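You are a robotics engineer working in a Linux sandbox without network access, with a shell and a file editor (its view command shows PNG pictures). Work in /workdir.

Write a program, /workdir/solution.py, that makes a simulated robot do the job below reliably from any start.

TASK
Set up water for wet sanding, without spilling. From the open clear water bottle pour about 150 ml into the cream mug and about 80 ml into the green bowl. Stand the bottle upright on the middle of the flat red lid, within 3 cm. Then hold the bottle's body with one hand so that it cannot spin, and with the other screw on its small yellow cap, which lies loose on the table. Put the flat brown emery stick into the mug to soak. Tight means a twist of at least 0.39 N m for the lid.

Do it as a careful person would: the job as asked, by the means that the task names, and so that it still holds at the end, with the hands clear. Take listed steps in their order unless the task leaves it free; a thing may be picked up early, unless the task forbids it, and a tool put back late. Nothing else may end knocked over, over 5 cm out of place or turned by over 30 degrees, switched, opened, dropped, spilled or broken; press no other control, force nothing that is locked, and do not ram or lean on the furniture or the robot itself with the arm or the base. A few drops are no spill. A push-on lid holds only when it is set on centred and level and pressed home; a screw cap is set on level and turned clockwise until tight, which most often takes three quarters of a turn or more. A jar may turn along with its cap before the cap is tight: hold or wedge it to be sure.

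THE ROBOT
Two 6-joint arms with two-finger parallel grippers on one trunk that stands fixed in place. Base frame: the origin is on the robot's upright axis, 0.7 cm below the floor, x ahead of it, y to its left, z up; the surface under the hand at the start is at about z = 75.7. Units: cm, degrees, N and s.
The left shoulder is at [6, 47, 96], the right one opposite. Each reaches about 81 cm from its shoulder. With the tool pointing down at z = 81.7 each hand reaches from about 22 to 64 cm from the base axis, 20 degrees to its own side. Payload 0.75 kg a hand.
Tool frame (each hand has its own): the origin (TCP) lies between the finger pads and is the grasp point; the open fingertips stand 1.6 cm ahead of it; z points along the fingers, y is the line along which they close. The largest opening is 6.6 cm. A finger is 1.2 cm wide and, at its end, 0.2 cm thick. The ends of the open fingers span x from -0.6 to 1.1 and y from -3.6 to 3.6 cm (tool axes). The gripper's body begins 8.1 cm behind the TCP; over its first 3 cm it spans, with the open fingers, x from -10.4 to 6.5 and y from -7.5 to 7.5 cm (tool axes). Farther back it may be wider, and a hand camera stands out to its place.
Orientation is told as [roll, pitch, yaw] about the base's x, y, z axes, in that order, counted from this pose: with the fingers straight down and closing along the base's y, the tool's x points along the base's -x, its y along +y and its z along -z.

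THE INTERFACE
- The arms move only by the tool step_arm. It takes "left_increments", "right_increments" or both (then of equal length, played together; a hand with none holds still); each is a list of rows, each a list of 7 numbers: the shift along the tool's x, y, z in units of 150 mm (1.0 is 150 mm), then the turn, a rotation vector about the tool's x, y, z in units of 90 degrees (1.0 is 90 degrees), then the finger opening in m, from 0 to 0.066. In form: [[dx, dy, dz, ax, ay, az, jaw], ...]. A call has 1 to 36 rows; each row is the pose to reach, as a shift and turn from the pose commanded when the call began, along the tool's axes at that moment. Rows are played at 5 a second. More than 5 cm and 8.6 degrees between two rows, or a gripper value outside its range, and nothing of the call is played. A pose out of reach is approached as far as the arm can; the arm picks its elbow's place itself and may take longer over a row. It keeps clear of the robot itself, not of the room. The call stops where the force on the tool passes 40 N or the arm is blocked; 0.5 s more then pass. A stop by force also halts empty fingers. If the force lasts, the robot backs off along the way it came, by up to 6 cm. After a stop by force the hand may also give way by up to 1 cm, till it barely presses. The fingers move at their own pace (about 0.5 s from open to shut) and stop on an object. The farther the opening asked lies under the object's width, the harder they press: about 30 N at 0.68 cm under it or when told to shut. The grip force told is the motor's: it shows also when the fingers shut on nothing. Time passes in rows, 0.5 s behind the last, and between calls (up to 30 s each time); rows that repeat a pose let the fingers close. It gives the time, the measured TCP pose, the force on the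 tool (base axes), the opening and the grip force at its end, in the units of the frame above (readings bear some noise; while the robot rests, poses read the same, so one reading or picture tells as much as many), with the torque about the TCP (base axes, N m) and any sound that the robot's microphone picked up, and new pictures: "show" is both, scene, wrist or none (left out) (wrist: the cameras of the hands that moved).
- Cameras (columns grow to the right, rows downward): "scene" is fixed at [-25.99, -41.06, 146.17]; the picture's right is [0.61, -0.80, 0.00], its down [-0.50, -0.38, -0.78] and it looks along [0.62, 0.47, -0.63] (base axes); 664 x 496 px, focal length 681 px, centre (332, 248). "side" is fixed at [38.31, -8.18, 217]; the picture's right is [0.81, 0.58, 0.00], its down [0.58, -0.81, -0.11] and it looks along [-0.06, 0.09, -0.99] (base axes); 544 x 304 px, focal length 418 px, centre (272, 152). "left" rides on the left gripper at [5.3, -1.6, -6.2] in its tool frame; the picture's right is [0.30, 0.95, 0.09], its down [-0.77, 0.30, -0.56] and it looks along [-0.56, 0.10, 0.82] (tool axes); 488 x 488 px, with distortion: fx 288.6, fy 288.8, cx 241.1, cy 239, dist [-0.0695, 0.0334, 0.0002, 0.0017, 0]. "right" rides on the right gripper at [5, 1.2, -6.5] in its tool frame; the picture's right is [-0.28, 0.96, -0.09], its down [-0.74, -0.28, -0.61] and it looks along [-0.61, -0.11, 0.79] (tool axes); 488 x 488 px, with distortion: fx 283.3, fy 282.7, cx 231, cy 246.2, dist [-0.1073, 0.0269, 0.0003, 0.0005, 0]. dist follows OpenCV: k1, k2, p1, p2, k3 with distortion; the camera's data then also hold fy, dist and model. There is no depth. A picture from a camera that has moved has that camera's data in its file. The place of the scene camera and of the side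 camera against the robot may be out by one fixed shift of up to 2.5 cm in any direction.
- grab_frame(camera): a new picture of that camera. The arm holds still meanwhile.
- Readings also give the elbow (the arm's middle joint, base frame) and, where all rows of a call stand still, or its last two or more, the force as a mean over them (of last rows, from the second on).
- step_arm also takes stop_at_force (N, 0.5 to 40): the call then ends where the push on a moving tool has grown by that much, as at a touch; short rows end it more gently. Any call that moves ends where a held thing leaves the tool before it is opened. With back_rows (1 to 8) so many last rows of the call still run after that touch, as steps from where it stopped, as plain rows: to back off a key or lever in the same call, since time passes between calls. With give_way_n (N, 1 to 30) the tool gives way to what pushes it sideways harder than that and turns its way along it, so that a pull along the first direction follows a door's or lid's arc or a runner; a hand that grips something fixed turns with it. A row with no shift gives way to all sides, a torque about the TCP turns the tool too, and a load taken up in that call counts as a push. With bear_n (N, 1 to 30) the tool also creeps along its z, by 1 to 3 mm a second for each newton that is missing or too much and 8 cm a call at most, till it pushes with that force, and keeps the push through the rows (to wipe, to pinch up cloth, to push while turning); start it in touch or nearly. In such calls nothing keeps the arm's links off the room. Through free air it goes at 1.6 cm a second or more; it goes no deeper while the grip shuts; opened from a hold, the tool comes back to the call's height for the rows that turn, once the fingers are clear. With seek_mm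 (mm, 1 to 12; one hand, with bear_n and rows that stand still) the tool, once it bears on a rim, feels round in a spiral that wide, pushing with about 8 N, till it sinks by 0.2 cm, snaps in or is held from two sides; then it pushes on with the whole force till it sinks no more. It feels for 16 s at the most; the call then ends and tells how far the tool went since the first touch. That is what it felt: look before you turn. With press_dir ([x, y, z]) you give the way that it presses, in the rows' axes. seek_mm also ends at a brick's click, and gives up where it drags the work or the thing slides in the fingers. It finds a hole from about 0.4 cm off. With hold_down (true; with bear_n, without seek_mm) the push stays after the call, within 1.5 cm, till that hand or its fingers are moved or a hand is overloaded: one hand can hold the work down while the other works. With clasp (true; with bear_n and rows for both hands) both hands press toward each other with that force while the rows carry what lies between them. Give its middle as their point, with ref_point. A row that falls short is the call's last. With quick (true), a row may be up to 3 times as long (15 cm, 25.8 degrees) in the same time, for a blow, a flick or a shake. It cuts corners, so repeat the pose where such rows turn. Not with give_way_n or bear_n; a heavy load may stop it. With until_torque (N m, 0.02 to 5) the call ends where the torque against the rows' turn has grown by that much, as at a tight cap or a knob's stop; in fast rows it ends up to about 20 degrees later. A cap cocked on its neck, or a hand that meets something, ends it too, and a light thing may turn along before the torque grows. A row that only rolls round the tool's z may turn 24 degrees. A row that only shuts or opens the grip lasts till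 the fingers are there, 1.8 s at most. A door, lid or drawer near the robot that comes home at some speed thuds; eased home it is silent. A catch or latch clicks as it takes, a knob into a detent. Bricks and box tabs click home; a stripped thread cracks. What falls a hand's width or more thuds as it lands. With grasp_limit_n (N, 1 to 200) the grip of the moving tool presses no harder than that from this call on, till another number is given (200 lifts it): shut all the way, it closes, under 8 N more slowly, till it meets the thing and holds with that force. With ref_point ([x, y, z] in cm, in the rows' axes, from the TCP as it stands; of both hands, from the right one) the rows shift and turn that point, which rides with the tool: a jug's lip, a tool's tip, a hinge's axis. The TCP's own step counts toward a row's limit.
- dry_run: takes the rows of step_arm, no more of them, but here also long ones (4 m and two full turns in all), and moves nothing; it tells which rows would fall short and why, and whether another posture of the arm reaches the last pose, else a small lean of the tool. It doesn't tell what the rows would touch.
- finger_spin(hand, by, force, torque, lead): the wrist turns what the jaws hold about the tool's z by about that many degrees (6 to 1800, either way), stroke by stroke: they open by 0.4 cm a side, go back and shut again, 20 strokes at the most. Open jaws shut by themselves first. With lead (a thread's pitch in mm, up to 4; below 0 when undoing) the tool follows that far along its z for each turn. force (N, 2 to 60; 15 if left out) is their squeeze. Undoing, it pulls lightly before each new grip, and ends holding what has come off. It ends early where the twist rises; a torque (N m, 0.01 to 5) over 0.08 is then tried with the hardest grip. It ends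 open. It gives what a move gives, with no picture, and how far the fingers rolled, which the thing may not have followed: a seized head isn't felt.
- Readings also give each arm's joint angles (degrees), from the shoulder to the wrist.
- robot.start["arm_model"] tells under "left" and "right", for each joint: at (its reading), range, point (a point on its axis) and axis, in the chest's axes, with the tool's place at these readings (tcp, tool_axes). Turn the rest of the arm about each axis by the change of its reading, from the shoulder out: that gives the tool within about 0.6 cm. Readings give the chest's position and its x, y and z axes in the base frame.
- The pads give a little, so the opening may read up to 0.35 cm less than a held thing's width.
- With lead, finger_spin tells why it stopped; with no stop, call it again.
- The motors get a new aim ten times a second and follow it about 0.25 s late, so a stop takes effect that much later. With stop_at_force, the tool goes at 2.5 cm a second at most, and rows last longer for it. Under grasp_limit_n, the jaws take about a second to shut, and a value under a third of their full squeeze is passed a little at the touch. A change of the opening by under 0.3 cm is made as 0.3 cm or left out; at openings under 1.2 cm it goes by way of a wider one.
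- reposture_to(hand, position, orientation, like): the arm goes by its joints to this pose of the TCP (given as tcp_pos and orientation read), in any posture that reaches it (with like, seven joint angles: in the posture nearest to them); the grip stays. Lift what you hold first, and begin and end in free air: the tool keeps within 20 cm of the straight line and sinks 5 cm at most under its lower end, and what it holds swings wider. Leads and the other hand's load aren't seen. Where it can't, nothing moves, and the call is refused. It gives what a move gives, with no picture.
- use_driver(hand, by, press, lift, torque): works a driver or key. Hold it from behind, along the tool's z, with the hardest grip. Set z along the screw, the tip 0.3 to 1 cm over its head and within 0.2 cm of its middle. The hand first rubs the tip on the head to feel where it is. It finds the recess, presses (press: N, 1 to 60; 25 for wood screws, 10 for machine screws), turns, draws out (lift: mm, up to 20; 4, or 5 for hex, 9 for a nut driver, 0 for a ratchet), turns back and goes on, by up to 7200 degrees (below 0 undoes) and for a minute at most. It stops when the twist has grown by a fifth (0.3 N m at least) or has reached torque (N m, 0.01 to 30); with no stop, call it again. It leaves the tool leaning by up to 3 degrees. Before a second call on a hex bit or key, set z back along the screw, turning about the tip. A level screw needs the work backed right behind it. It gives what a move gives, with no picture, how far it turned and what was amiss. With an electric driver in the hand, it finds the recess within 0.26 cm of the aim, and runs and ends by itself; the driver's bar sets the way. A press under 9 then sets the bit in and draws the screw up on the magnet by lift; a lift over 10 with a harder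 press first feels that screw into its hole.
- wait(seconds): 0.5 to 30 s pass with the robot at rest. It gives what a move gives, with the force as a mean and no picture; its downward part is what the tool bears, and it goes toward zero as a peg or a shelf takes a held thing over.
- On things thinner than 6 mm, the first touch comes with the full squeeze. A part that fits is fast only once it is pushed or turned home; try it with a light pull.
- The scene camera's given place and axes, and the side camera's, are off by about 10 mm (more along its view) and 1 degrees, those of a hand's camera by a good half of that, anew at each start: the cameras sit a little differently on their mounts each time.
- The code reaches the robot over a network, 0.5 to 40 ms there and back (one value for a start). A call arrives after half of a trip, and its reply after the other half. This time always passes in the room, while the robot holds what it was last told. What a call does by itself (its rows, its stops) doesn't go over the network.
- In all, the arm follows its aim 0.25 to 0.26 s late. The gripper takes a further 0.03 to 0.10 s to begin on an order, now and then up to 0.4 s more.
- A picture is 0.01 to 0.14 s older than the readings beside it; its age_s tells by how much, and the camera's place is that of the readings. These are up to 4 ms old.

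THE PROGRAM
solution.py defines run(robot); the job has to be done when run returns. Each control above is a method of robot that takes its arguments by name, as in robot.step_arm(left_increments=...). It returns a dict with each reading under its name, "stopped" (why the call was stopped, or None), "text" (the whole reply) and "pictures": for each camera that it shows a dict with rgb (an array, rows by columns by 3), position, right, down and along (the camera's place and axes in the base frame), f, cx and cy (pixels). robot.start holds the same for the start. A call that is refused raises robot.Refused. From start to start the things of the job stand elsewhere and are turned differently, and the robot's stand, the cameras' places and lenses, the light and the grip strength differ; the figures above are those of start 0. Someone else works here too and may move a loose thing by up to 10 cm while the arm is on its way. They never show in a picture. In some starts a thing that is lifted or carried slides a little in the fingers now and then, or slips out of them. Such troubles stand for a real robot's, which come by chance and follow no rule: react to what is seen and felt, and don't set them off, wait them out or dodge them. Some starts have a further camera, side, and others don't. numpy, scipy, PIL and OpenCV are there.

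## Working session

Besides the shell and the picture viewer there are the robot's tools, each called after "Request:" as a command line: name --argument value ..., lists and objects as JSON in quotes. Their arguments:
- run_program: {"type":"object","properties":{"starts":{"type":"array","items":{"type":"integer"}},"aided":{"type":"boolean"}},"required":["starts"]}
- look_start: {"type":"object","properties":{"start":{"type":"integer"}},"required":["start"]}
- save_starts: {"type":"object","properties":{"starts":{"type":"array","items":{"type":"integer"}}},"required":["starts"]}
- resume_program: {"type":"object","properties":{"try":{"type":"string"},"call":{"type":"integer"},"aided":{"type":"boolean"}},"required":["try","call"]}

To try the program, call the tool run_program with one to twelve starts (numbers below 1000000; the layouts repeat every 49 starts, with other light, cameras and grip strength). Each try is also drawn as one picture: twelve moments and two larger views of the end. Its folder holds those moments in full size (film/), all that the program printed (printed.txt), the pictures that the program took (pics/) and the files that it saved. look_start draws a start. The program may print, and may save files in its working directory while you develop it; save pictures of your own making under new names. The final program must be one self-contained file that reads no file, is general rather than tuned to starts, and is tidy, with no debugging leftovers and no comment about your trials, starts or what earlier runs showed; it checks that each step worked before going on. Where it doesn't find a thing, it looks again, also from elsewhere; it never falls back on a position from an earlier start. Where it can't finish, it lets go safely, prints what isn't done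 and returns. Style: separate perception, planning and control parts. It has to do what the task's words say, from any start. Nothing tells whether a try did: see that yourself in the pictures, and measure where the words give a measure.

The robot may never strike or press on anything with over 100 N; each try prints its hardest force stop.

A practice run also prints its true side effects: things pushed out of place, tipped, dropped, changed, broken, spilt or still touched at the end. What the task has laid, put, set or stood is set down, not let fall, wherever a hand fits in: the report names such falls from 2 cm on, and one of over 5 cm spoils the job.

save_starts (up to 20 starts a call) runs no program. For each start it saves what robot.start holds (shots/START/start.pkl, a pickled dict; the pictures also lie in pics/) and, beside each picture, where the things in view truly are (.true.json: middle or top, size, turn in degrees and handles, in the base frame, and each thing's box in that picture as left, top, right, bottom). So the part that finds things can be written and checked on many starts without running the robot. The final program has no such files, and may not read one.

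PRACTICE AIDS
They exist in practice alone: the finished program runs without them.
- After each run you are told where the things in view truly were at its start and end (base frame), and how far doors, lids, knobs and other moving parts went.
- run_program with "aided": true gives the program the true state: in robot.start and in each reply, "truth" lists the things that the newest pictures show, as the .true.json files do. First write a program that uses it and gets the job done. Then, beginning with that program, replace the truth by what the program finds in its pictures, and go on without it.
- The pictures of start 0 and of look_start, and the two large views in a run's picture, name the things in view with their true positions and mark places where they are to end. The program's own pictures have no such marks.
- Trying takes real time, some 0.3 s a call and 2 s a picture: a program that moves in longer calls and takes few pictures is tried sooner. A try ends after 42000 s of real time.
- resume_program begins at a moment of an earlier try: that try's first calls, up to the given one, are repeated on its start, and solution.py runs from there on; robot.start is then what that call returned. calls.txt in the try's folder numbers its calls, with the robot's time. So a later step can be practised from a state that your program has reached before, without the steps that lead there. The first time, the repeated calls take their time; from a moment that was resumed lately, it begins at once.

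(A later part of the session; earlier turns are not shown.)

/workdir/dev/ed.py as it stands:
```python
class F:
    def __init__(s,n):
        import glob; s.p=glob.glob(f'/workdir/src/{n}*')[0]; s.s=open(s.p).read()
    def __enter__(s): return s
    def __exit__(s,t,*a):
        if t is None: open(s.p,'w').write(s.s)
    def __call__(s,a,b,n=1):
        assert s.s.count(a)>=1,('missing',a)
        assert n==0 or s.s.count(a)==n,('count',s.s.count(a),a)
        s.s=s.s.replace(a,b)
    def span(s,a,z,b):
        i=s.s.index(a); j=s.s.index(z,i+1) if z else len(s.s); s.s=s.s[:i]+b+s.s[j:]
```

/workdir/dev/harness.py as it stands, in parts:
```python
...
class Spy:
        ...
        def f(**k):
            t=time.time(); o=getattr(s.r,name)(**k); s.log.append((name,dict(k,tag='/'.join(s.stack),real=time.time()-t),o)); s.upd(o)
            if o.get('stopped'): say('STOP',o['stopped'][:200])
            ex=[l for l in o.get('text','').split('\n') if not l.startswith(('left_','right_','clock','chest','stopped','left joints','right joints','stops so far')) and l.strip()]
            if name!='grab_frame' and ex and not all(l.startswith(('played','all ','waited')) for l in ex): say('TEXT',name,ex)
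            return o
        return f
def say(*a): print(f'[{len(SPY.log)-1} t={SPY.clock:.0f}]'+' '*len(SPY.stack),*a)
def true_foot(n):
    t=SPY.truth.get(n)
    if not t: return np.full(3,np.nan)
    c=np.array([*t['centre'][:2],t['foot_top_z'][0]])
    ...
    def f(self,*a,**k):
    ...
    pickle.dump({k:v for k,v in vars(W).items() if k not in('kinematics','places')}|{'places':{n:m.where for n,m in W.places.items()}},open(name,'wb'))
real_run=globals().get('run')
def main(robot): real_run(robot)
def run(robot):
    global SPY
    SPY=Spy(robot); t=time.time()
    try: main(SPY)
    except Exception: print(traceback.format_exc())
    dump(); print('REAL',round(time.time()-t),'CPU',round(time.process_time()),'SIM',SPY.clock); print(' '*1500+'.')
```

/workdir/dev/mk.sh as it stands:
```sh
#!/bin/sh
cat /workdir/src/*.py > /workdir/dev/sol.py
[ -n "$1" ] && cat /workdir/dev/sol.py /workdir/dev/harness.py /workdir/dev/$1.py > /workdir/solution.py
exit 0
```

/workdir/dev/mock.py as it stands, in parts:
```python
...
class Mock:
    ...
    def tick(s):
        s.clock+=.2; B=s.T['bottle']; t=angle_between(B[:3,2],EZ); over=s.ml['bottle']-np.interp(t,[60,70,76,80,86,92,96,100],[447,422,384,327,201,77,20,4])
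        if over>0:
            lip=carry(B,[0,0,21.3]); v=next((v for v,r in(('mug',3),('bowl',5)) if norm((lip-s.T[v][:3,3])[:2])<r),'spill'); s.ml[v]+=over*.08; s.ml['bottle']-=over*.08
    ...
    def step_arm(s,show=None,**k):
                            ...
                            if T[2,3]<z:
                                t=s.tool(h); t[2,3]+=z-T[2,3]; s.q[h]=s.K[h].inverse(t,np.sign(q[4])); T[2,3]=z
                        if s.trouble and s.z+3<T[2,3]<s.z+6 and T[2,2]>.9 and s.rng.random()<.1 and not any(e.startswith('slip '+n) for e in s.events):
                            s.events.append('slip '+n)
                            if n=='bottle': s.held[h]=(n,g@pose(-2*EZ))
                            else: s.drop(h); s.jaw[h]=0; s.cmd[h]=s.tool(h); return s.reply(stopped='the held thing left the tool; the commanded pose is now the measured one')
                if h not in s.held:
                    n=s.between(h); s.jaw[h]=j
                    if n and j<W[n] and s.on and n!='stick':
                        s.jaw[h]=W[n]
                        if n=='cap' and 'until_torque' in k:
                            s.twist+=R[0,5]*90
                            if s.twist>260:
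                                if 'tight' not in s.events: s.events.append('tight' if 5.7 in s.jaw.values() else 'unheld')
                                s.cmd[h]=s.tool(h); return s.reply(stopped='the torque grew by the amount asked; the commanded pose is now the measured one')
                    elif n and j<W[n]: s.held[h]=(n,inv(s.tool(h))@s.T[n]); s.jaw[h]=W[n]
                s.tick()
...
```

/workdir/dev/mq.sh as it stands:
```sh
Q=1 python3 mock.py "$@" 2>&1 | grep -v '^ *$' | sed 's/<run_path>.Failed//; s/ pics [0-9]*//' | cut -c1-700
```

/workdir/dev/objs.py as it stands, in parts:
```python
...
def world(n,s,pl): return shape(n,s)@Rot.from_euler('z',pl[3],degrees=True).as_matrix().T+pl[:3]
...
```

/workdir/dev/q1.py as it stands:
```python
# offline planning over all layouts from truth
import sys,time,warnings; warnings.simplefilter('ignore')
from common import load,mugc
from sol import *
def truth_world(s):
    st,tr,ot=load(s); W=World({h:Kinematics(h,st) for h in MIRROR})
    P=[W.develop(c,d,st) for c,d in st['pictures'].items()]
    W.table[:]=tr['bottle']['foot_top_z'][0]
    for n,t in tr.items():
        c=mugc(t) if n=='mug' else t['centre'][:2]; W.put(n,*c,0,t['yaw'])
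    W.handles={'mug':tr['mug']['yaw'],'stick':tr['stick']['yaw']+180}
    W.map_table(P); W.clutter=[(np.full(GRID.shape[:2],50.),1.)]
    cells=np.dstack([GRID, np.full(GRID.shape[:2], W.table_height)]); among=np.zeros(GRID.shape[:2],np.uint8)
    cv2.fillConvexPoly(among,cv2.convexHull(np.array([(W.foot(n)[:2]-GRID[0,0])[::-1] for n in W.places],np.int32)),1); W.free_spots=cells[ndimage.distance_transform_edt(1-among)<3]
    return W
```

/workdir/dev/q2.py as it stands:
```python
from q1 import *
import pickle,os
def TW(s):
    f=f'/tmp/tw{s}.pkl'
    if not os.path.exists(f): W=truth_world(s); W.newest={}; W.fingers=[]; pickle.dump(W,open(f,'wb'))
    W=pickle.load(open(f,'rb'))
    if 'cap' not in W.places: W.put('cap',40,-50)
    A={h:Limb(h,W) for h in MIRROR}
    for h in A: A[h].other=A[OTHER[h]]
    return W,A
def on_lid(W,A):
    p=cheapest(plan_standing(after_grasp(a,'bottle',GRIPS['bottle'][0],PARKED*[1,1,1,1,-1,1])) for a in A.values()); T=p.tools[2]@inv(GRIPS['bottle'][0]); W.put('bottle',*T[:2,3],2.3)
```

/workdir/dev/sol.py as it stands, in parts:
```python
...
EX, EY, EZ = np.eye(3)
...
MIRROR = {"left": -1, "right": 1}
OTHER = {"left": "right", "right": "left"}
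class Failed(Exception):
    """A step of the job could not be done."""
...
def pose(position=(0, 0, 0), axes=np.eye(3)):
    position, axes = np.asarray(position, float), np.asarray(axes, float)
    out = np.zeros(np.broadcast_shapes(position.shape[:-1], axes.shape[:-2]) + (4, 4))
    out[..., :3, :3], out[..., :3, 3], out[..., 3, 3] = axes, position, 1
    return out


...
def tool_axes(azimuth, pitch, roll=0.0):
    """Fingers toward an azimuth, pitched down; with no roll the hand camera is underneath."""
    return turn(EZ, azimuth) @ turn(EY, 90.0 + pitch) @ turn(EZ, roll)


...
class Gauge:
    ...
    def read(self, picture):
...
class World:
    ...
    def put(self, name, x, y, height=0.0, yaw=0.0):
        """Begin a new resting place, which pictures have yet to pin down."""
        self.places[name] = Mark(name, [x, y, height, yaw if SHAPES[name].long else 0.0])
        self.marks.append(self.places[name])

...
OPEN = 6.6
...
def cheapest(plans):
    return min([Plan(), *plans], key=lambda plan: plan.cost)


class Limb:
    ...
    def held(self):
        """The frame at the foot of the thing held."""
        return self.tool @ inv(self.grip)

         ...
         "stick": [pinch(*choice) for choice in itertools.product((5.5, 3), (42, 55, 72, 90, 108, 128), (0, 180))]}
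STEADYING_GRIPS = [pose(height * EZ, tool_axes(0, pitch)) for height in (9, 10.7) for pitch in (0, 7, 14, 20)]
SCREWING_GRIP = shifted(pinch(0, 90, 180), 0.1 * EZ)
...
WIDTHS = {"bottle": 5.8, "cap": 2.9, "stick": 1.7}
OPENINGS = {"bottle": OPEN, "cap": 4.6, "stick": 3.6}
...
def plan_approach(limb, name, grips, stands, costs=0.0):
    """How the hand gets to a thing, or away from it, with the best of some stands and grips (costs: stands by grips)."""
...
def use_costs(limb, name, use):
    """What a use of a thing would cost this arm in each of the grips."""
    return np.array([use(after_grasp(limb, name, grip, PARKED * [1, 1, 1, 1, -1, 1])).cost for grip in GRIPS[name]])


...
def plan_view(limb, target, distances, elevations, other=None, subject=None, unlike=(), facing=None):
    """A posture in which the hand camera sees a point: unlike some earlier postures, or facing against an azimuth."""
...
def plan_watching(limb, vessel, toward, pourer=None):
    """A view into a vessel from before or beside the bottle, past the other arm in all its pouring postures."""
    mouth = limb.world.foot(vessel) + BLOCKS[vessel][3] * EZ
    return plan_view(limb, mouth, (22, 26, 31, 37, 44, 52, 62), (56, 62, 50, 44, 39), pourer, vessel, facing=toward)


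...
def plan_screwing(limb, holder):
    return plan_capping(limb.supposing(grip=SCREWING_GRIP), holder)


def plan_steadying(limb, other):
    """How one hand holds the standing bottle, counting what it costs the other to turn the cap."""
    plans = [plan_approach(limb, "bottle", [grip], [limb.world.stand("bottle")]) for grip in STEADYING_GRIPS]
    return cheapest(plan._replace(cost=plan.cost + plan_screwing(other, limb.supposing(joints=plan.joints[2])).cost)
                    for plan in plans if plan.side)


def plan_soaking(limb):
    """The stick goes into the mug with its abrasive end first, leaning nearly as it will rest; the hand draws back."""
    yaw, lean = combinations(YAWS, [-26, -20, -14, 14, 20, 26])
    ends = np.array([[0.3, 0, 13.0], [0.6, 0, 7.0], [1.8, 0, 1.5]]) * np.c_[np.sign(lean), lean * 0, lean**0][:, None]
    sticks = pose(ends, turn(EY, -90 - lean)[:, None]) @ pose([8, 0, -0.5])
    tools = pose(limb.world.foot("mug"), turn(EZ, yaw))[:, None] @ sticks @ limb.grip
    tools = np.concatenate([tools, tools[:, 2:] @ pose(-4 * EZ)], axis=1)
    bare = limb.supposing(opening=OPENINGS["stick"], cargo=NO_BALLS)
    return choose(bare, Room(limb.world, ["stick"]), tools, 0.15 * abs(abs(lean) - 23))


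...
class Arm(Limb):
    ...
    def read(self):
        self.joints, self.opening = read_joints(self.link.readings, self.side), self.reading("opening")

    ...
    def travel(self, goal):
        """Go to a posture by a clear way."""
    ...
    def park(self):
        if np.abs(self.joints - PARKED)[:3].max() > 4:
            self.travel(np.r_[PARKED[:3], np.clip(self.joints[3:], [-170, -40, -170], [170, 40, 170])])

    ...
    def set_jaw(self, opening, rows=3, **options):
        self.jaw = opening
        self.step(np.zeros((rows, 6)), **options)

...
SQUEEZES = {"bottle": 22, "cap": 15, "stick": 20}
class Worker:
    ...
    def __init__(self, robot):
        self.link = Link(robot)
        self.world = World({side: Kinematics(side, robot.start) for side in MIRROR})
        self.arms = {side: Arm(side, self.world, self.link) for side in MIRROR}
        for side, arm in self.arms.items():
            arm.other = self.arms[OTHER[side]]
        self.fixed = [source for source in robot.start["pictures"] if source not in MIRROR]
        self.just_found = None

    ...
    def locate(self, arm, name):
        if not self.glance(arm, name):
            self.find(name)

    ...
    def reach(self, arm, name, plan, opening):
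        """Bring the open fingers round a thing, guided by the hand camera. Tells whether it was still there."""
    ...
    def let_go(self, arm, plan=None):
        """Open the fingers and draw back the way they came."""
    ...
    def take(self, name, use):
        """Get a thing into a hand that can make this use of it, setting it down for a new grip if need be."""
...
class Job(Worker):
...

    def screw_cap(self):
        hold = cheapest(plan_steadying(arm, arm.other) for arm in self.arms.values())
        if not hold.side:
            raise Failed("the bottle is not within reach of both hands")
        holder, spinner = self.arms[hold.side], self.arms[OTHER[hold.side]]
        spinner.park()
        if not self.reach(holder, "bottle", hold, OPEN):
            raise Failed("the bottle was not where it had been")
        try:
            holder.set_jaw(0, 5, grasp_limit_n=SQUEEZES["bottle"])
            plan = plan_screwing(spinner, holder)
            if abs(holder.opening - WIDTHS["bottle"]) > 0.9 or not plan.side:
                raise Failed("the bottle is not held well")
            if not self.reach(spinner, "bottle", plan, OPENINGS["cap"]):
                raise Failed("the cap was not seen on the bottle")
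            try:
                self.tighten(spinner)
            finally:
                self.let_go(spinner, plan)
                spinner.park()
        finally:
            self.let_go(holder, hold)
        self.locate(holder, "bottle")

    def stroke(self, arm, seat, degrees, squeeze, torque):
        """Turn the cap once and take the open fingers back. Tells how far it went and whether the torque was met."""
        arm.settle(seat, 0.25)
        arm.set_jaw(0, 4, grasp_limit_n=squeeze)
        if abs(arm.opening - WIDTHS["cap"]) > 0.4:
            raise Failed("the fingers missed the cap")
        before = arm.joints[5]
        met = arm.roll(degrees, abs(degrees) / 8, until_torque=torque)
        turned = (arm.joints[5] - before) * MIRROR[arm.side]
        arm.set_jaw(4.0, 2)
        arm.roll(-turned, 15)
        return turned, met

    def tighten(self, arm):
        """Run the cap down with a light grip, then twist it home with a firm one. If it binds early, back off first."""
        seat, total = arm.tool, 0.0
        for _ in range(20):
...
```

```bash
cd /workdir/dev; python3 - <<'EOF'
from ed import F
with F('60') as f:
    f('[pose(height * EZ, tool_axes(0, pitch)) for height in (9, 10.7) for pitch in (0, 7, 14, 20)]','[pose(10.6 * EZ, tool_axes(0, pitch)) for pitch in (0, 7, 14, 20)]')
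    f('''    return plan_view(limb, mouth, (22, 26, 31, 37, 44, 52, 62), (56, 62, 50, 44, 39), pourer, vessel, facing=toward)
''','''    elevations = (56, 62, 50, 44, 39) if vessel == "mug" else (56, 50, 44, 37, 30)
    return plan_view(limb, mouth, (22, 26, 31, 37, 44, 52, 62, 73, 85), elevations, pourer, vessel, facing=toward)
''')
    f('''def plan_soaking''','''def plan_offering(limb):
    """The bottle is held up midway between the arms."""
    middle = np.mean([arm.shoulder for arm in limb.world.kinematics.values()], axis=0)
    stands = [pose(middle + [ahead, 0, up]) for ahead in (22, 27, 32) for up in (-14, -9)]
    return plan_approach(limb, "bottle", [limb.grip], stands)


def plan_soaking''')
with F('80') as f: f.s=f.s.replace('just_found','sure_of')
with F('90') as f:
    f.span('''    def screw_cap''','''    def stroke''','''    def screw_cap(self):
        """One hand holds the bottle where it stands while the other turns the cap."""
        hold = cheapest(plan_steadying(arm, arm.other) for arm in self.arms.values())
        if not hold.side or any(arm.load for arm in self.arms.values()):
            return self.screw_cap_aloft()
        holder = self.arms[hold.side]
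        holder.other.park()
        if not self.reach(holder, "bottle", hold, OPEN):
            raise Failed("the bottle was not where it had been")
        try:
            holder.set_jaw(0, 5, grasp_limit_n=SQUEEZES["bottle"])
            self.turn_cap(holder)
        finally:
            self.let_go(holder, hold)
        self.locate(holder, "bottle")

    def screw_cap_aloft(self):
        """Where only one hand reaches the lid, it holds the bottle out to the other."""
        holder, plan = self.take("bottle", plan_offering)
        holder.travel(plan.joints[2])
        grip = holder.grip
        self.world.put("bottle", *holder.held[:3, 3] - self.world.table_height * EZ)
        try:
            self.turn_cap(holder.hold(None, None))
        finally:
            holder.hold("bottle", grip)

    def turn_cap(self, holder):
        spinner = holder.other
        plan = plan_screwing(spinner, holder)
        if abs(holder.opening - WIDTHS["bottle"]) > 0.9 or not plan.side:
            raise Failed("the bottle is not held well")
        self.sure_of = "bottle"
        if not self.reach(spinner, "bottle", plan, OPENINGS["cap"]):
            raise Failed("the cap was not seen on the bottle")
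        try:
            self.tighten(spinner)
        finally:
            self.let_go(spinner, plan)
            spinner.park()

''')
EOF
sh mk.sh f0; time sh mq.sh '[12,10,6,11,5,9,45,46,21,2]'
```

```text
12 sim 1321 cpu 138 ml 144/79/0 lid 1.2  ['Not done: screw the cap tigh(the bottle could not be taken in a way that serves).']
 10:408/146/80 6:410/151/78 11:474/152/78 5:435/151/76 9:431/150/80 45:429/151/80 46:485/150/80 21:430/149/76 2:458/152/79 
real	2m53.004s
user	5m20.555s
sys	0m8.098s
```

```bash
cd /workdir/dev; sed -n '/screw_cap()/,$p' /tmp/m/12/printed.txt | grep -E "take|pick_up|set_down|RAISED|reach.*->" | cut -c1-150 | head -14; python3 - <<EOF
from q2 import *
W,A=TW(12); on_lid(W,A)
for h,a in A.items(): print(h,use_costs(a,'bottle',plan_offering))
EOF
```

```text
[255 t=277]   take(bottle, .)
[255 t=277]    pick_up(bottle, Plan(0.6 right #0 [  6.  23. 135.  53. -60. -18.]))
[264 t=293]     reach(right, bottle, Plan(0.6 right #0 [  6.  23. 135.  53. -60. -18.]), 6.60) -> True  
[273 t=309]    pick_up(bottle, Plan(0.4 right #0 [ 13.  28. 123.  82. -68. -30.]))
[281 t=322]     reach(right, bottle, Plan(0.4 right #0 [ 13.  28. 123.  82. -68. -30.]), 6.60) -> True  
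[290 t=337]    pick_up(bottle, Plan(0.3 right #1 [ 12.  31. 107. 108. -74. -44.]))
[298 t=350]     reach(right, bottle, Plan(0.3 right #1 [ 12.  31. 107. 108. -74. -44.]), 6.60) -> True  
[307 t=364]    pick_up(bottle, Plan(0.3 right #1 [ 12.  31. 107. 108. -74. -45.]))
[315 t=376]     reach(right, bottle, Plan(0.3 right #1 [ 12.  31. 107. 108. -74. -45.]), 6.60) -> True  
[324 t=390]    pick_up(bottle, Plan(0.3 right #1 [ 12.  31. 107. 108. -74. -45.]))
[332 t=402]     reach(right, bottle, Plan(0.3 right #1 [ 12.  31. 107. 108. -74. -45.]), 6.60) -> True  
[341 t=416]    pick_up(bottle, Plan(0.3 right #1 [ 12.  31. 107. 108. -74. -45.]))
[349 t=427]     reach(right, bottle, Plan(0.3 right #1 [ 12.  31. 107. 108. -74. -45.]), 6.60) -> True  
[358 t=442]    pick_up(bottle, Plan(0.3 right #1 [ 12.  31. 107. 108. -74. -45.]))
left [0.14 0.27]
right [0.14 0.27]
```

```bash
cd /workdir/dev; sed -i "s/if n and j<W\[n\] and s.on and n!='stick':/if n=='cap' and j<W[n] and s.on:/; s/^        if over>0:/        if s.on: s.T['cap']=B@pose(20.7*EZ); s.events+=['capfall']*(t>20 and 'capfall' not in s.events)\n        if over>0:/" mock.py; time sh mq.sh '[12,24,19,38]'; sed -n '/screw_cap()/,$p' /tmp/m/12/printed.txt | grep -E "take|pick_up|set_down|RAISED|reach.*->" | cut -c1-150 | head -14
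```

```text
12 sim 272 cpu 17 ml 144/79/0 lid 1.2  ["TypeError: can't multiply sequence by non-int of type 'numpy.bool'"]
24 sim 262 cpu 18 ml 152/77/0 lid 0.2  ["TypeError: can't multiply sequence by non-int of type 'numpy.bool'"]
19 sim 261 cpu 16 ml 149/78/0 lid 0.4  ["TypeError: can't multiply sequence by non-int of type 'numpy.bool'"]
38 sim 256 cpu 16 ml 150/79/0 lid 1.2  ["TypeError: can't multiply sequence by non-int of type 'numpy.bool'"]
real	0m35.169s
user	1m7.058s
sys	0m0.923s
```

```bash
cd /workdir/dev; sed -i "s/\['capfall'\]\*(t>20/['capfall']*bool(t>20/" mock.py; time sh mq.sh '[12,24,19,38]'; sed -n '/screw_cap()/,$p' /tmp/m/12/printed.txt | grep -E "take|pick_up|set_down|RAISED|reach.*->" | cut -c1-150 | head -14
```

```text
12 sim 326 cpu 17 ml 144/79/0 lid 58.2 fall bottle 4 ['Not done: screw the cap tigh(the bottle is not held well).']
 24:439/152/77 19:400/149/78 38:398/150/79 
[255 t=277]   take(bottle, .)
[255 t=277]    pick_up(bottle, Plan(0.6 right #0 [  6.  23. 135.  53. -60. -18.]))
[264 t=293]     reach(right, bottle, Plan(0.6 right #0 [  6.  23. 135.  53. -60. -18.]), 6.60) -> True  
[266 t=297]   take(bottle, .) -> (right,Plan(0.2 right #148 [ 64.  27. 112.  38. -39. -25.]))  
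[267 t=304]  screw_cap() RAISED Failed('the bottle is not held well')
[267 t=304]   take(bottle, .)
[267 t=304]   take(bottle, .) -> (right,Plan(0.1 right #148 [ 64.  27. 112.  38. -39. -25.]))  
[267 t=304]  screw_cap() RAISED Failed('the bottle is not held well')
[267 t=304]   take(bottle, .)
[267 t=304]   take(bottle, .) -> (right,Plan(0.1 right #148 [ 64.  27. 112.  38. -39. -25.]))  
[267 t=304]  screw_cap() RAISED Failed('the bottle is not held well')
[267 t=304]   take(bottle, .)
[267 t=304]   take(bottle, .) -> (right,Plan(0.1 right #148 [ 64.  27. 112.  38. -39. -25.]))  
[267 t=304]  screw_cap() RAISED Failed('the bottle is not held well')
real	0m42.203s
user	1m16.717s
sys	0m0.920s
```

```bash
cd /workdir/dev; python3 - <<'EOF'
from ed import F
with F('60') as f:
    f.span('''    """The bottle is held up midway''','''    return plan_approach(limb, "bottle", [limb.grip], stands)''','''    """The bottle is held out toward the other arm."""
    shoulder = limb.world.kinematics[OTHER[limb.side]].shoulder
    stands = [pose(shoulder + [ahead, -34 * MIRROR[limb.side], up]) for ahead in (24, 29) for up in (-15, -11)]
''')
with F('90') as f:
    f('''        grip = holder.grip
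''','''        grip, taken_from = holder.grip, self.world.places["bottle"]
''')
    f('''            holder.hold("bottle", grip)
''','''            holder.hold("bottle", grip)
            self.world.places["bottle"] = taken_from
''')
EOF
sh mk.sh f0; time sh mq.sh '[12,15]'; sed -n '/screw_cap()/,$p' /tmp/m/12/printed.txt | grep -E "take|pick_up|set_down|RAISED|reach.*->" | cut -c1-150 | head -9
```

```text
12:455/144/79 15:427/151/80 
[255 t=277]   take(bottle, .)
[255 t=277]    pick_up(bottle, Plan(0.6 right #0 [  6.  23. 135.  53. -60. -18.]))
[264 t=293]     reach(right, bottle, Plan(0.6 right #0 [  6.  23. 135.  53. -60. -18.]), 6.60) -> True  
[266 t=297]   take(bottle, .) -> (right,Plan(0.3 right #112 [ 73.  40.  81.  72. -34. -59.]))  
[277 t=318]   reach(left, bottle, Plan(3.8 left #7 [ 49.  18.  62.   0. 100.  53.]), 4.60) -> True  
[306 t=354]    take(bottle, .)
[306 t=354]    take(bottle, .) -> (right,Plan(0.2 right #25 [ 13.  29. 120.  88. -70. -33.]))  
[319 t=371]   set_down(right, Plan(0.2 right #25 [ 13.  29. 120.  88. -70. -33.]))
[329 t=391]    take(stick, .)
real	0m19.658s
user	0m37.850s
sys	0m0.513s
```

```bash
cd /workdir/dev; python3 - <<'EOF'
s=open('harness.py').read()
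s=s.replace("def say(*a): print(","BAD=[]\ndef say(*a):\n    if 'RAISED' in a and not SPY.stack: BAD.append(f'{len(SPY.log)-1}{a[0]}{a[2][6:60]}')\n    print(")
s=s.replace("print(' '*1500+'.')","print(' '*2600,BAD[:5],getattr(JOB[0],'poured',0))")
s=s.replace("real_run=globals","JOB=[]; _init=Job.__init__\ndef jinit(s,r): _init(s,r); JOB.append(s)\nJob.__init__=jinit\nreal_run=globals")
s=s.replace("getattr(JOB[0],'poured',0)","[round(float(v)) for v in JOB[0].poured.values()]")
open('harness.py','w').write(s)
EOF
sh mk.sh f0; cp sol.py sol020.py; sh mq.sh '[17,23]' 1; tail -c 300 /tmp/m/17/printed.txt | tr -s ' '
```

```text
17:430/149/78 
23 sim 1378 cpu 61 ml 150/78/0 lid 1.8 moved stick@58,slip cap,fall cap 6,slip bottle,moved bowl@163,moved bowl@455,moved mug@617,moved bowl@637,moved mug@854,moved bowl@958,moved bowl@1139,moved mug@1145,moved bowl@1213,tight,slip stick,fall stick 5,soak 
 [] [150, 77]
```

Request:
run_program --starts '[149,152,153,158,168,110,108,122,107,143,144,115]' --aided false

```text
start 149: the program ran to its end; ended at 535 s after 393 calls; force stops 0; side effects: none; picture: runs/020_start149/film.png
truly, at the start (base frame, cm): water bottle middle [41.4, -6.9, 85.9], turned -98.0 degrees; mug middle [44.8, 19.9, 80.0], turned -76.0 degrees; bowl middle [51.8, -24.5, 77.5], turned -71.0 degrees; lid middle [30.3, -6.6, 77.1], turned 92.0 degrees; emery stick middle [32.2, -22.9, 75.7], turned -138.0 degrees; lid middle [30.8, 5.6, 75.9], turned 55.0 degrees; cord lock button middle [54.4, 10.5, 75.8], slid to -0.0 (shut 0.0, open 0.4); cord lock middle [55.2, 11.3, 75.8], turned 43.0 degrees; blocked cord lock middle [55.6, 14.7, 75.8], turned 152.0 degrees; cord lock button middle [53.7, 20.9, 75.8], slid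 to -0.0 (shut 0.0, open 0.4); cord lock button middle [55.1, 18.2, 75.8], slid to -0.0 (shut 0.0, open 0.4); springless cord lock middle [51.7, 24.4, 75.8], turned 67.0 degrees; blocked cord lock middle [54.5, 20.1, 75.8], turned -135.0 degrees; cord lock middle [56.1, 17.6, 75.8], turned -120.0 degrees; cord lock button middle [58.4, 14.0, 75.8], slid to -0.0 (shut 0.0, open 0.4); cord lock middle [59.5, 14.1, 75.8], turned -86.0 degrees
truly, at the end (base frame, cm): water bottle middle [30.3, -6.7, 88.2], turned -78.0 degrees; mug middle [44.8, 19.9, 80.0], turned -76.0 degrees; bowl middle [51.8, -24.5, 77.5], turned -71.0 degrees; lid middle [30.0, -6.8, 77.1], turned 92.0 degrees; emery stick middle [43.2, 20.5, 82.8], turned 44.0 degrees
truly, parts that move: cord lock button slides from 0 (shut) to 4 (open) mm: -0 at the start, -0 to -0 on the way, -0 at the end
                                                                                                                                                                                                                                                                                                                                                                                                                                                                                                                                                                                                                                                                                                                                                                                                                                                                                                                                                                                                                                                                                                                                                                                                                                                                                                                                                                                                                                                                                                                                                                     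                                                                                                                                                                                                                                                                                                                                                                                                                                                                                                                                                                                                                                                                                                                                                                                                                                                                                                                                                                                                                  [] [152, 73]

start 152: the program ran to its end; ended at 845 s after 562 calls; force stops 0; side effects: bowl green was pushed out of place; picture: runs/020_start152/film.png
truly, at the start (base frame, cm): water bottle middle [49.6, -5.5, 86.1], turned 141.0 degrees; mug middle [46.9, 23.9, 80.2], turned 145.0 degrees; bowl middle [56.5, -20.4, 77.7], turned -97.0 degrees; lid middle [38.2, -10.7, 77.3], turned 97.0 degrees; emery stick middle [30.5, -21.4, 75.9], turned 95.0 degrees; lid middle [38.3, 0.3, 76.1], turned 102.0 degrees
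truly, at the end (base frame, cm): water bottle middle [38.0, -10.0, 88.4], turned -173.0 degrees; mug middle [46.9, 23.9, 80.2], turned 145.0 degrees; bowl middle [56.7, -17.4, 77.7], turned -161.0 degrees; lid middle [38.5, -10.7, 77.3], turned 97.0 degrees; emery stick middle [48.1, 21.4, 83.0], turned 80.0 degrees
truly, parts that move: cord lock button slides from 0 (shut) to 4 (open) mm: -0 at the start, -0 to -0 on the way, -0 at the end
                                                                                                                                                                                                                                                                                                                                                                                                                                                                                                                                                                                                                                                                                                                                                                                                                                                                                                                                                                                                                                                                                                                                                                                                                                                                                                                                                                                                                                                                                                                                                                                                                                                                                                                                                                                                                                                                                                                                                                                                                             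                                                                                                                                                                                                                                                                                             ["436 soak_stick()('the stick is not to be seen')", "467 soak_stick()('the stick is not to be seen')", "498 soak_stick()('the stick is not to be seen')", "529 soak_stick()('the stick is not to be seen')", "560 soak_stick()('the stick is not to be seen')"] [154, 80]

start 153: the program ran to its end; ended at 500 s after 366 calls; force stops 0; side effects: water bottle tipped; water bottle/cap on the floor; spilled 88 ml or g; something was spilt; picture: runs/020_start153/film.png
truly, at the start (base frame, cm): water bottle middle [44.8, 0.8, 86.2], turned -146.0 degrees; mug middle [33.3, 19.8, 80.3], turned -156.0 degrees; bowl middle [49.2, -15.4, 77.8], turned 179.0 degrees; lid middle [28.8, -9.2, 77.4], turned 89.0 degrees; emery stick middle [27.1, -26.9, 76.1], turned 154.0 degrees; lid middle [30.7, 2.4, 76.2], turned 40.0 degrees; bowl middle [63.2, -15.2, 77.8], turned 89.0 degrees
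truly, at the end (base frame, cm): water bottle middle [20.8, -5.3, 78.7], turned 178.0 degrees; mug middle [33.3, 19.8, 80.3], turned -156.0 degrees; bowl middle [49.2, -15.4, 77.8], turned 179.0 degrees; lid middle [28.9, -9.3, 77.4], turned 89.0 degrees; emery stick middle [27.1, -26.9, 76.1], turned 154.0 degrees
truly, parts that move: cord lock button slides from 0 (shut) to 4 (open) mm: -0 at the start, -0 to -0 on the way, -0 at the end
                                                                                                                                                                                                                                                                                                                                                                                                                                                                                                                                                                                                                                                                                                                                                                                                                                                                                                                                                                                                                                                                                                                                                                                                                                                                                                                                                                                                                                                                                                                                                                                                                                                                                                                                                                                                                                                                                                                                                                                                                              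                                                                                                                                                                                                                                                                                 ["261 screw_cap()('the cap was not seen on the bottle')", "289 screw_cap()('the cap was not seen on the bottle')", "302 screw_cap()('the bottle is not held well')", "332 screw_cap()('the bottle is not to be seen')", "364 screw_cap()('the bottle is not to be seen')"] [145, 74]

start 158: the program ran to its end; ended at 556 s after 387 calls; force stops 0; side effects: none; picture: runs/020_start158/film.png
truly, at the start (base frame, cm): water bottle middle [43.4, 8.3, 85.6], turned 96.0 degrees; mug middle [30.7, 21.0, 79.7], turned -100.0 degrees; bowl middle [48.6, -7.1, 77.2], turned -100.0 degrees; lid middle [31.1, -0.6, 76.8], turned 95.0 degrees; emery stick middle [37.1, -19.2, 75.5], turned 15.0 degrees; lid middle [30.7, 11.0, 75.6], turned 56.0 degrees; cord lock button middle [54.3, 16.8, 75.5], slid to -0.0 (shut 0.0, open 0.4); cord lock middle [55.1, 17.6, 75.5], turned 44.0 degrees; springless cord lock middle [51.4, 30.6, 75.5], turned 68.0 degrees; cord lock button middle [53.4, 27.1, 75.5], slid to -0.0 (shut 0.0, open 0.4); blocked cord lock middle [55.4, 21.0, 75.5], turned 153.0 degrees; blocked cord lock middle [54.2, 26.4, 75.5], turned -134.0 degrees; cord lock button middle [54.9, 24.5, 75.5], slid to -0.0 (shut 0.0, open 0.4); cord lock button middle [55.9, 22.0, 75.5], slid to -0.0 (shut 0.0, open 0.4); cord lock button middle [51.8, 31.7, 75.5], slid to -0.0 (shut 0.0, open 0.4); cord lock middle [55.9, 23.9, 75.5], turned -119.0 degrees
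truly, at the end (base frame, cm): water bottle middle [30.8, -0.3, 87.9], turned 141.0 degrees; mug middle [30.7, 21.0, 79.7], turned -100.0 degrees; bowl middle [48.6, -7.1, 77.2], turned -100.0 degrees; lid middle [31.2, -0.7, 76.8], turned 95.0 degrees; emery stick middle [29.8, 21.6, 82.5], turned 42.0 degrees; lid middle [30.8, -0.3, 98.3], turned -165.0 degrees
truly, parts that move: cord lock button slides from 0 (shut) to 4 (open) mm: -0 at the start, -0 to -0 on the way, -0 at the end
                                                                                                                                                                                                                                                                                                                                                                                                                                                                                                                                                                                                                                                                                                                                                                                                                                                                                                                                                                                                                                                                                                                                                                                                                                                                                                                                                                                                                                                                                                                                                                                                                                                                                                                                                                                                                                                                                                                                                                          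                                                                                                                                                                                                                                                                                                                                                                                                                                                                                                                                                    ["292 screw_cap()('the bottle was not where it had been')"] [153, 77]

start 168: the program ran to its end; ended at 486 s after 381 calls; force stops 5, the hardest at 40 N; side effects: none; picture: runs/020_start168/film.png
truly, at the start (base frame, cm): water bottle middle [42.7, -0.7, 86.1], turned -4.0 degrees; mug middle [44.6, 32.8, 80.2], turned 136.0 degrees; bowl middle [49.0, -11.2, 77.7], turned -93.0 degrees; lid middle [31.6, -1.1, 77.3], turned 89.0 degrees; emery stick middle [31.6, -20.7, 76.0], turned 61.0 degrees; lid middle [33.1, 10.6, 76.1], turned 82.0 degrees
truly, at the end (base frame, cm): water bottle middle [31.8, 0.9, 88.4], turned -47.0 degrees; mug middle [44.6, 32.8, 80.2], turned 136.0 degrees; bowl middle [49.0, -11.2, 77.7], turned -93.0 degrees; lid middle [31.7, 0.1, 77.3], turned 87.0 degrees; emery stick middle [31.6, -20.7, 76.0], turned 61.0 degrees
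truly, parts that move: cord lock button slides from 0 (shut) to 4 (open) mm: -0 at the start, -0 to -0 on the way, -0 at the end
                                                                                                                                                                                                                                                                                                                                                                                                                                                                                                                                                                                                                                                                                                                                                                                                                                                                                                                                                                                                                                                                                                                                                                                                                                                                                                                                                                                                                                                                                                                                                                                                                                                                                                                                                                                                                                                                                                                                                                                                                                                                                                                                                                                                                            ['226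 stand_bottle()("the bottle stands off the lid\'s middle")', "340 set_cap()d('stopped in row 4 (left hand): the force on the tool", "349 set_cap()d('stopped in row 4 (left hand): the force on the tool", "360 set_cap()d('stopped in row 4 (left hand): the force on the tool", "370 set_cap()d('stopped in row 4 (left hand): the force on the tool"] [152, 76]

start 110: the program ran to its end; ended at 580 s after 496 calls; force stops 0; side effects: none; picture: runs/020_start110/film.png
truly, at the start (base frame, cm): water bottle middle [64.4, -58.0, 86.6], turned -139.0 degrees; mug middle [64.5, -48.1, 80.7], turned 136.0 degrees; bowl middle [57.7, -74.8, 78.2], turned -146.0 degrees; lid middle [48.4, -57.4, 77.8], turned 46.0 degrees; emery stick middle [44.1, -77.1, 76.4], turned 51.0 degrees
truly, at the end (base frame, cm): water bottle middle [48.7, -54.8, 89.1], turned 155.0 degrees; mug middle [64.5, -48.1, 80.7], turned 136.0 degrees; bowl middle [57.7, -74.8, 78.2], turned -146.0 degrees; lid middle [48.3, -57.5, 77.8], turned 46.0 degrees; emery stick middle [67.3, -50.1, 83.7], turned 139.0 degrees; lid middle [49.6, -55.7, 99.4], turned 109.0 degrees
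truly, parts that move: cord lock button slides from 0 (shut) to 4 (open) mm: -0 at the start, -0 to -0 on the way, -0 at the end
                                                                                                                                                                                                                                                                                                                                                                                                                                                                                                                                                                                                                                                                                                                                                                                                                                                                                                                                                                                                                                                                                                                                                                                                                                                                                                                                                                                                                                                                                                                                                                                                                                                                                                                                                                                                                                                                                                                                                                                                                                                                                                                                                                                                                                                                                                                                                              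                                                                                                                                                                                                                         [] [163, 79]

start 108: the program ran to its end; ended at 476 s after 383 calls; force stops 0; side effects: none; picture: runs/020_start108/film.png
truly, at the start (base frame, cm): water bottle middle [54.2, 37.5, 86.6], turned -57.0 degrees; mug middle [52.3, 49.2, 80.7], turned -139.0 degrees; bowl middle [63.8, 11.3, 78.2], turned 103.0 degrees; lid middle [44.2, 20.9, 77.8], turned 90.0 degrees; emery stick middle [43.6, 2.5, 76.5], turned 83.0 degrees; lid middle [44.4, 33.1, 76.6], turned 79.0 degrees; springless cord lock middle [64.4, 52.2, 76.5], turned 68.0 degrees
truly, at the end (base frame, cm): water bottle middle [43.9, 18.6, 88.9], turned -91.0 degrees; mug middle [52.3, 49.2, 80.7], turned -139.0 degrees; bowl middle [63.8, 11.3, 78.2], turned 103.0 degrees; lid middle [44.0, 21.0, 77.8], turned 90.0 degrees; emery stick middle [54.2, 48.9, 83.6], turned 109.0 degrees; lid middle [43.9, 18.6, 99.3], turned 165.0 degrees
truly, parts that move: cord lock button slides from 0 (shut) to 4 (open) mm: -0 at the start, -0 to -0 on the way, -0 at the end
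                                                                                                                                                                                                                                                                                                                                                                                                                                                                                                                                                                                                                                                                                                                                                                                                                                                                                                                                                                                                                                                                                                                                                                                                                                                                                                                                                                                                                                                                                                                                                                                                                                                                                                                                                                                                                                                                                                                                                                                                                                                                                                                                                                                                                                                                                                                                                                                                                                                                                                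                                                                                       [] [155, 84]

start 122: the program ran to its end; ended at 538 s after 389 calls; force stops 0; side effects: none; picture: runs/020_start122/film.png
truly, at the start (base frame, cm): water bottle middle [41.7, 13.2, 84.8], turned 76.0 degrees; mug middle [29.5, 31.0, 78.9], turned 16.0 degrees; bowl middle [45.0, -13.6, 76.4], turned 81.0 degrees; lid middle [27.9, -3.6, 76.0], turned 94.0 degrees; emery stick middle [32.7, -22.3, 74.7], turned 4.0 degrees; lid middle [28.9, 7.9, 74.8], turned 113.0 degrees; springless cord lock middle [49.7, 27.0, 74.7], turned 65.0 degrees; cord lock button middle [50.2, 28.1, 74.7], slid to -0.0 (shut 0.0, open 0.4); cord lock button middle [51.6, 23.5, 74.7], slid to -0.0 (shut 0.0, open 0.4); blocked cord lock middle [52.4, 22.7, 74.7], turned -137.0 degrees; cord lock button middle [53.0, 20.8, 74.7], slid to -0.0 (shut 0.0, open 0.4); half-headed cord lock middle [56.2, 29.5, 74.7], turned 70.0 degrees; cord lock button middle [55.7, 24.5, 74.7], slid to -0.0 (shut 0.0, open 0.4); cord lock middle [56.1, 25.5, 74.7], turned -22.0 degrees; cord lock middle [54.0, 20.2, 74.7], turned -122.0 degrees; cord lock button middle [57.2, 29.1, 74.6], slid to -0.0 (shut 0.0, open 0.4)
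truly, at the end (base frame, cm): water bottle middle [27.6, -3.3, 87.1], turned -25.0 degrees; mug middle [29.5, 31.0, 78.9], turned 16.0 degrees; bowl middle [45.0, -13.6, 76.4], turned 81.0 degrees; lid middle [28.2, -3.6, 76.0], turned 94.0 degrees; emery stick middle [27.8, 32.1, 81.8], turned -91.0 degrees; lid middle [27.7, -3.3, 97.5], turned -144.0 degrees
truly, parts that move: cord lock button slides from 0 (shut) to 4 (open) mm: -0 at the start, -0 to -0 on the way, -0 at the end
                                                                                                                                                                                                                                                                                                                                                                                                                                                                                                                                                                                                                                                                                                                                                                                                                                                                                                                                                                                                                                                                                                                                                                                                                                                                                                                                                                                                                                                                                                                                                                                                                                                                                                                                                                                                                                                                                                                                                                            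                                                                                                                                                                                                                                                                                                                                                                                                                                                                                                                                   ["354 soak_stick()d('stopped in row 10 (left hand): the held thing left "] [149, 85]

start 107: the program ran to its end; ended at 571 s after 400 calls; force stops 0; side effects: none; picture: runs/020_start107/film.png
truly, at the start (base frame, cm): water bottle middle [41.3, 6.3, 86.1], turned 127.0 degrees; mug middle [36.7, 27.2, 80.2], turned 78.0 degrees; bowl middle [43.4, -15.2, 77.7], turned 79.0 degrees; lid middle [27.5, -1.8, 77.3], turned 88.0 degrees; emery stick middle [33.7, -20.1, 75.9], turned -97.0 degrees; lid middle [29.2, 9.2, 76.1], turned 82.0 degrees; cord lock button middle [52.8, 13.5, 76.0], slid to -0.0 (shut 0.0, open 0.4); springless cord lock middle [51.1, 27.5, 76.0], turned 63.0 degrees; cord lock button middle [52.8, 23.9, 76.0], slid to -0.0 (shut 0.0, open 0.4); cord lock middle [53.7, 14.2, 76.0], turned 39.0 degrees; blocked cord lock middle [54.3, 17.5, 76.0], turned 148.0 degrees; blocked cord lock middle [53.6, 23.0, 76.0], turned -140.0 degrees; cord lock button middle [54.1, 21.1, 76.0], slid to -0.0 (shut 0.0, open 0.4); cord lock middle [55.1, 20.4, 76.0], turned -125.0 degrees; cord lock button middle [57.1, 16.7, 76.0], slid to -0.0 (shut 0.0, open 0.4); cord lock button middle [57.0, 24.6, 76.0], slid to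 -0.0 (shut 0.0, open 0.4)
truly, at the end (base frame, cm): water bottle middle [27.9, -1.8, 88.4], turned 115.0 degrees; mug middle [36.7, 27.2, 80.2], turned 78.0 degrees; bowl middle [43.6, -15.1, 77.7], turned 79.0 degrees; lid middle [27.5, -1.8, 77.3], turned 88.0 degrees; emery stick middle [35.1, 24.3, 83.0], turned 48.0 degrees
truly, parts that move: cord lock button slides from 0 (shut) to 4 (open) mm: -0 at the start, -0 to -0 on the way, -0 at the end
                                                                                                                                                                                                                                                                                                                                                                                                                                                                                                                                                                                                                                                                                                                                                                                                                                                                                                                                                                                                                                                                                                                                                                                                                                                                                                                                                                                                                                                                                                                                                                                                                                                                                                                                                                                                                                                                                                                                                                                                        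                                                                                                                                                                                                                                                                                                                                                                                                                                                                                                                                                                               [] [150, 74]

start 143: the program ran to its end; ended at 190 s after 88 calls; force stops 25, the hardest at 40 N; side effects: water bottle is still touched; picture: runs/020_start143/film.png
truly, at the start (base frame, cm): water bottle middle [40.3, 13.9, 84.8], turned 126.0 degrees; mug middle [25.9, 19.5, 78.9], turned 22.0 degrees; bowl middle [49.4, -14.5, 76.4], turned 18.0 degrees; lid middle [27.8, -4.6, 76.0], turned 96.0 degrees; emery stick middle [31.6, -16.4, 74.7], turned -165.0 degrees; lid middle [27.2, 7.2, 74.8], turned 132.0 degrees; springless cord lock middle [47.2, 27.7, 74.7], turned 70.0 degrees; cord lock button middle [47.5, 28.8, 74.7], slid to -0.0 (shut 0.0, open 0.4); cord lock button middle [49.3, 24.4, 74.7], slid to -0.0 (shut 0.0, open 0.4); blocked cord lock middle [50.2, 23.6, 74.7], turned -132.0 degrees; cord lock button middle [51.0, 21.8, 74.7], slid to -0.0 (shut 0.0, open 0.4); cord lock middle [52.0, 21.3, 74.7], turned -117.0 degrees; blocked cord lock middle [51.7, 18.3, 74.7], turned 156.0 degrees; cord lock button middle [52.1, 19.3, 74.7], slid to -0.0 (shut 0.0, open 0.4); cord lock button middle [53.3, 25.7, 74.7], slid to -0.0 (shut 0.0, open 0.4); cord lock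 button middle [50.7, 14.0, 74.7], slid to -0.0 (shut 0.0, open 0.4)
truly, at the end (base frame, cm): water bottle middle [39.5, 11.5, 84.8], turned 125.0 degrees; mug middle [25.9, 19.5, 78.9], turned 22.0 degrees; bowl middle [49.4, -14.5, 76.4], turned 18.0 degrees; lid middle [27.8, -4.6, 76.0], turned 96.0 degrees; emery stick middle [31.6, -16.4, 74.7], turned -165.0 degrees; lid middle [42.2, 0.6, 74.8], turned 92.0 degrees; cord lock button middle [50.7, 14.0, 74.7], slid to -0.0 (shut 0.0, open 0.4); cord lock middle [51.5, 14.9, 74.7], turned 46.0 degrees; blocked cord lock middle [51.7, 18.3, 74.7], turned 156.0 degrees; cord lock button middle [51.0, 21.8, 74.7], slid to -0.0 (shut 0.0, open 0.4); cord lock middle [52.0, 21.3, 74.7], turned -117.0 degrees; blocked cord lock middle [50.2, 23.6, 74.7], turned -132.0 degrees; cord lock button middle [54.5, 17.8, 74.7], slid to -0.0 (shut 0.0, open 0.4); cord lock middle [55.7, 18.0, 74.7], turned -82.0 degrees; springless cord lock middle [47.2, 27.7, 74.7], turned 70.0 degrees; cord lock button middle [58.2, 11.1, 74.7], slid to -0.0 (shut 0.0, open 0.4)
truly, parts that move: cord lock button slides from 0 (shut) to 4 (open) mm: -0 at the start, -0 to -0 on the way, -0 at the end
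                                                                                                                                                                                                                                                                                                                                                                                                                                                                                                                                                                                                                                                                                                                                                                                                                                                                                                                                                                                                                                                                                                                                                                                                                                                                                                                                                                                                                                                                                                                                                                                                                                                                                                                                                                                                                                                                                                                                                                                                                                                                                                                                                                                                                                                                                          ["64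 pour(mug)d('stopped in row 5 (right hand): the force on the too", "68 pour(mug)('the right arm is held up on its way')", "72 pour(mug)('the right arm is held up on its way')", "76 pour(mug)('the right arm is held up on its way')", "80 pour(mug)('the right arm is held up on its way')"] [0, 0]

start 144: the program ran to its end; ended at 604 s after 422 calls; force stops 0; side effects: none; picture: runs/020_start144/film.png
truly, at the start (base frame, cm): water bottle middle [40.5, 2.3, 85.2], turned -46.0 degrees; mug middle [35.6, 26.4, 79.3], turned -135.0 degrees; bowl middle [43.4, -20.7, 76.8], turned -139.0 degrees; lid middle [28.4, -3.0, 76.4], turned 87.0 degrees; emery stick middle [25.4, -19.2, 75.0], turned 37.0 degrees; lid middle [31.4, 8.1, 75.2], turned 90.0 degrees; springless cord lock middle [52.8, 25.7, 75.1], turned 61.0 degrees; cord lock button middle [54.1, 11.6, 75.1], slid to -0.0 (shut 0.0, open 0.4); blocked cord lock middle [55.1, 21.1, 75.1], turned -141.0 degrees; cord lock button middle [55.6, 19.2, 75.1], slid to -0.0 (shut 0.0, open 0.4); cord lock middle [55.0, 12.3, 75.1], turned 37.0 degrees; blocked cord lock middle [55.7, 15.6, 75.1], turned 146.0 degrees; cord lock middle [56.5, 18.5, 75.1], turned -126.0 degrees; cord lock button middle [58.5, 14.7, 75.1], slid to -0.0 (shut 0.0, open 0.4); cord lock button middle [58.6, 22.6, 75.1], slid to -0.0 (shut 0.0, open 0.4); cord lock middle [59.1, 23.7, 75.1], turned -26.0 degrees
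truly, at the end (base frame, cm): water bottle middle [27.9, -1.8, 87.5], turned -37.0 degrees; mug middle [35.6, 26.4, 79.3], turned -135.0 degrees; bowl middle [43.4, -20.7, 76.8], turned -139.0 degrees; lid middle [28.4, -3.3, 76.4], turned 86.0 degrees; emery stick middle [27.7, -21.9, 75.0], turned 120.0 degrees
truly, parts that move: cord lock button slides from 0 (shut) to 4 (open) mm: -0 at the start, -0 to -0 on the way, -0 at the end
                                                                                                                                                                                                                                                                                                                                                                                                                                                                                                                                                                                                                                                                                                                                                                                                                                                                                                                                                                                                                                                                                                                                                                                                                                                                                                                                                                                                                                                                                                                                                                                                                                                                                                                                                                                                                                                                                                                                                                                                                             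                                                                                                                                                                                                                                                                 ["367 screw_cap()('the fingers missed the cap')", "375 screw_cap()('the bottle was not where it had been')", "384 screw_cap()('the bottle was not where it had been')", "409 screw_cap()('the cap was not seen on the bottle')", "420 screw_cap()('the bottle was not where it had been')"] [154, 84]

start 115: the program ran to its end; ended at 578 s after 405 calls; force stops 0; side effects: none; picture: runs/020_start115/film.png
truly, at the start (base frame, cm): water bottle middle [47.9, 8.9, 85.7], turned -11.0 degrees; mug middle [43.0, 30.5, 79.8], turned 22.0 degrees; bowl middle [51.2, -8.1, 77.3], turned 102.0 degrees; lid middle [31.8, 0.1, 76.9], turned 93.0 degrees; emery stick middle [30.1, -17.2, 75.6], turned -154.0 degrees; lid middle [32.3, 12.1, 75.7], turned 114.0 degrees; springless cord lock middle [55.1, 29.4, 75.6], turned 62.0 degrees; cord lock button middle [55.6, 30.4, 75.6], slid to -0.0 (shut 0.0, open 0.4); cord lock button middle [56.8, 25.8, 75.6], slid to -0.0 (shut 0.0, open 0.4); blocked cord lock middle [57.5, 24.9, 75.6], turned -140.0 degrees; cord lock button middle [58.0, 22.9, 75.6], slid to -0.0 (shut 0.0, open 0.4); cord lock middle [59.0, 22.3, 75.6], turned -125.0 degrees; cord lock button middle [60.9, 26.5, 75.6], slid to -0.0 (shut 0.0, open 0.4); half-headed cord lock middle [61.7, 31.5, 75.6], turned 67.0 degrees; cord lock middle [61.4, 27.5, 75.6], turned -25.0 degrees; blocked cord lock middle [58.2, 19.4, 75.6], turned 148.0 degrees
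truly, at the end (base frame, cm): water bottle middle [31.0, -1.1, 88.1], turned -29.0 degrees; mug middle [43.0, 30.5, 79.8], turned 22.0 degrees; bowl middle [51.2, -8.1, 77.3], turned 102.0 degrees; lid middle [30.3, 0.1, 76.9], turned 93.0 degrees; emery stick middle [41.4, 31.4, 82.7], turned -92.0 degrees; lid middle [30.8, -1.1, 98.4], turned -168.0 degrees
truly, parts that move: cord lock button slides from 0 (shut) to 4 (open) mm: -0 at the start, -0 to -0 on the way, -0 at the end
                                                                                                                                                                                                                                                                                                                                                                                                                                                                                                                                                                                                                                                                                                                                                                                                                                                                                                                                                                                                                                                                                                                                                                                                                                                                                                                                                                                                                                                                                                                                                                                                                                                                                                                                                                                                                                                                                                                                                                             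                                                                                                                                                                                                                                                                                                                                                                                                                                                                                                                                                                                                          [] [153, 74]
```

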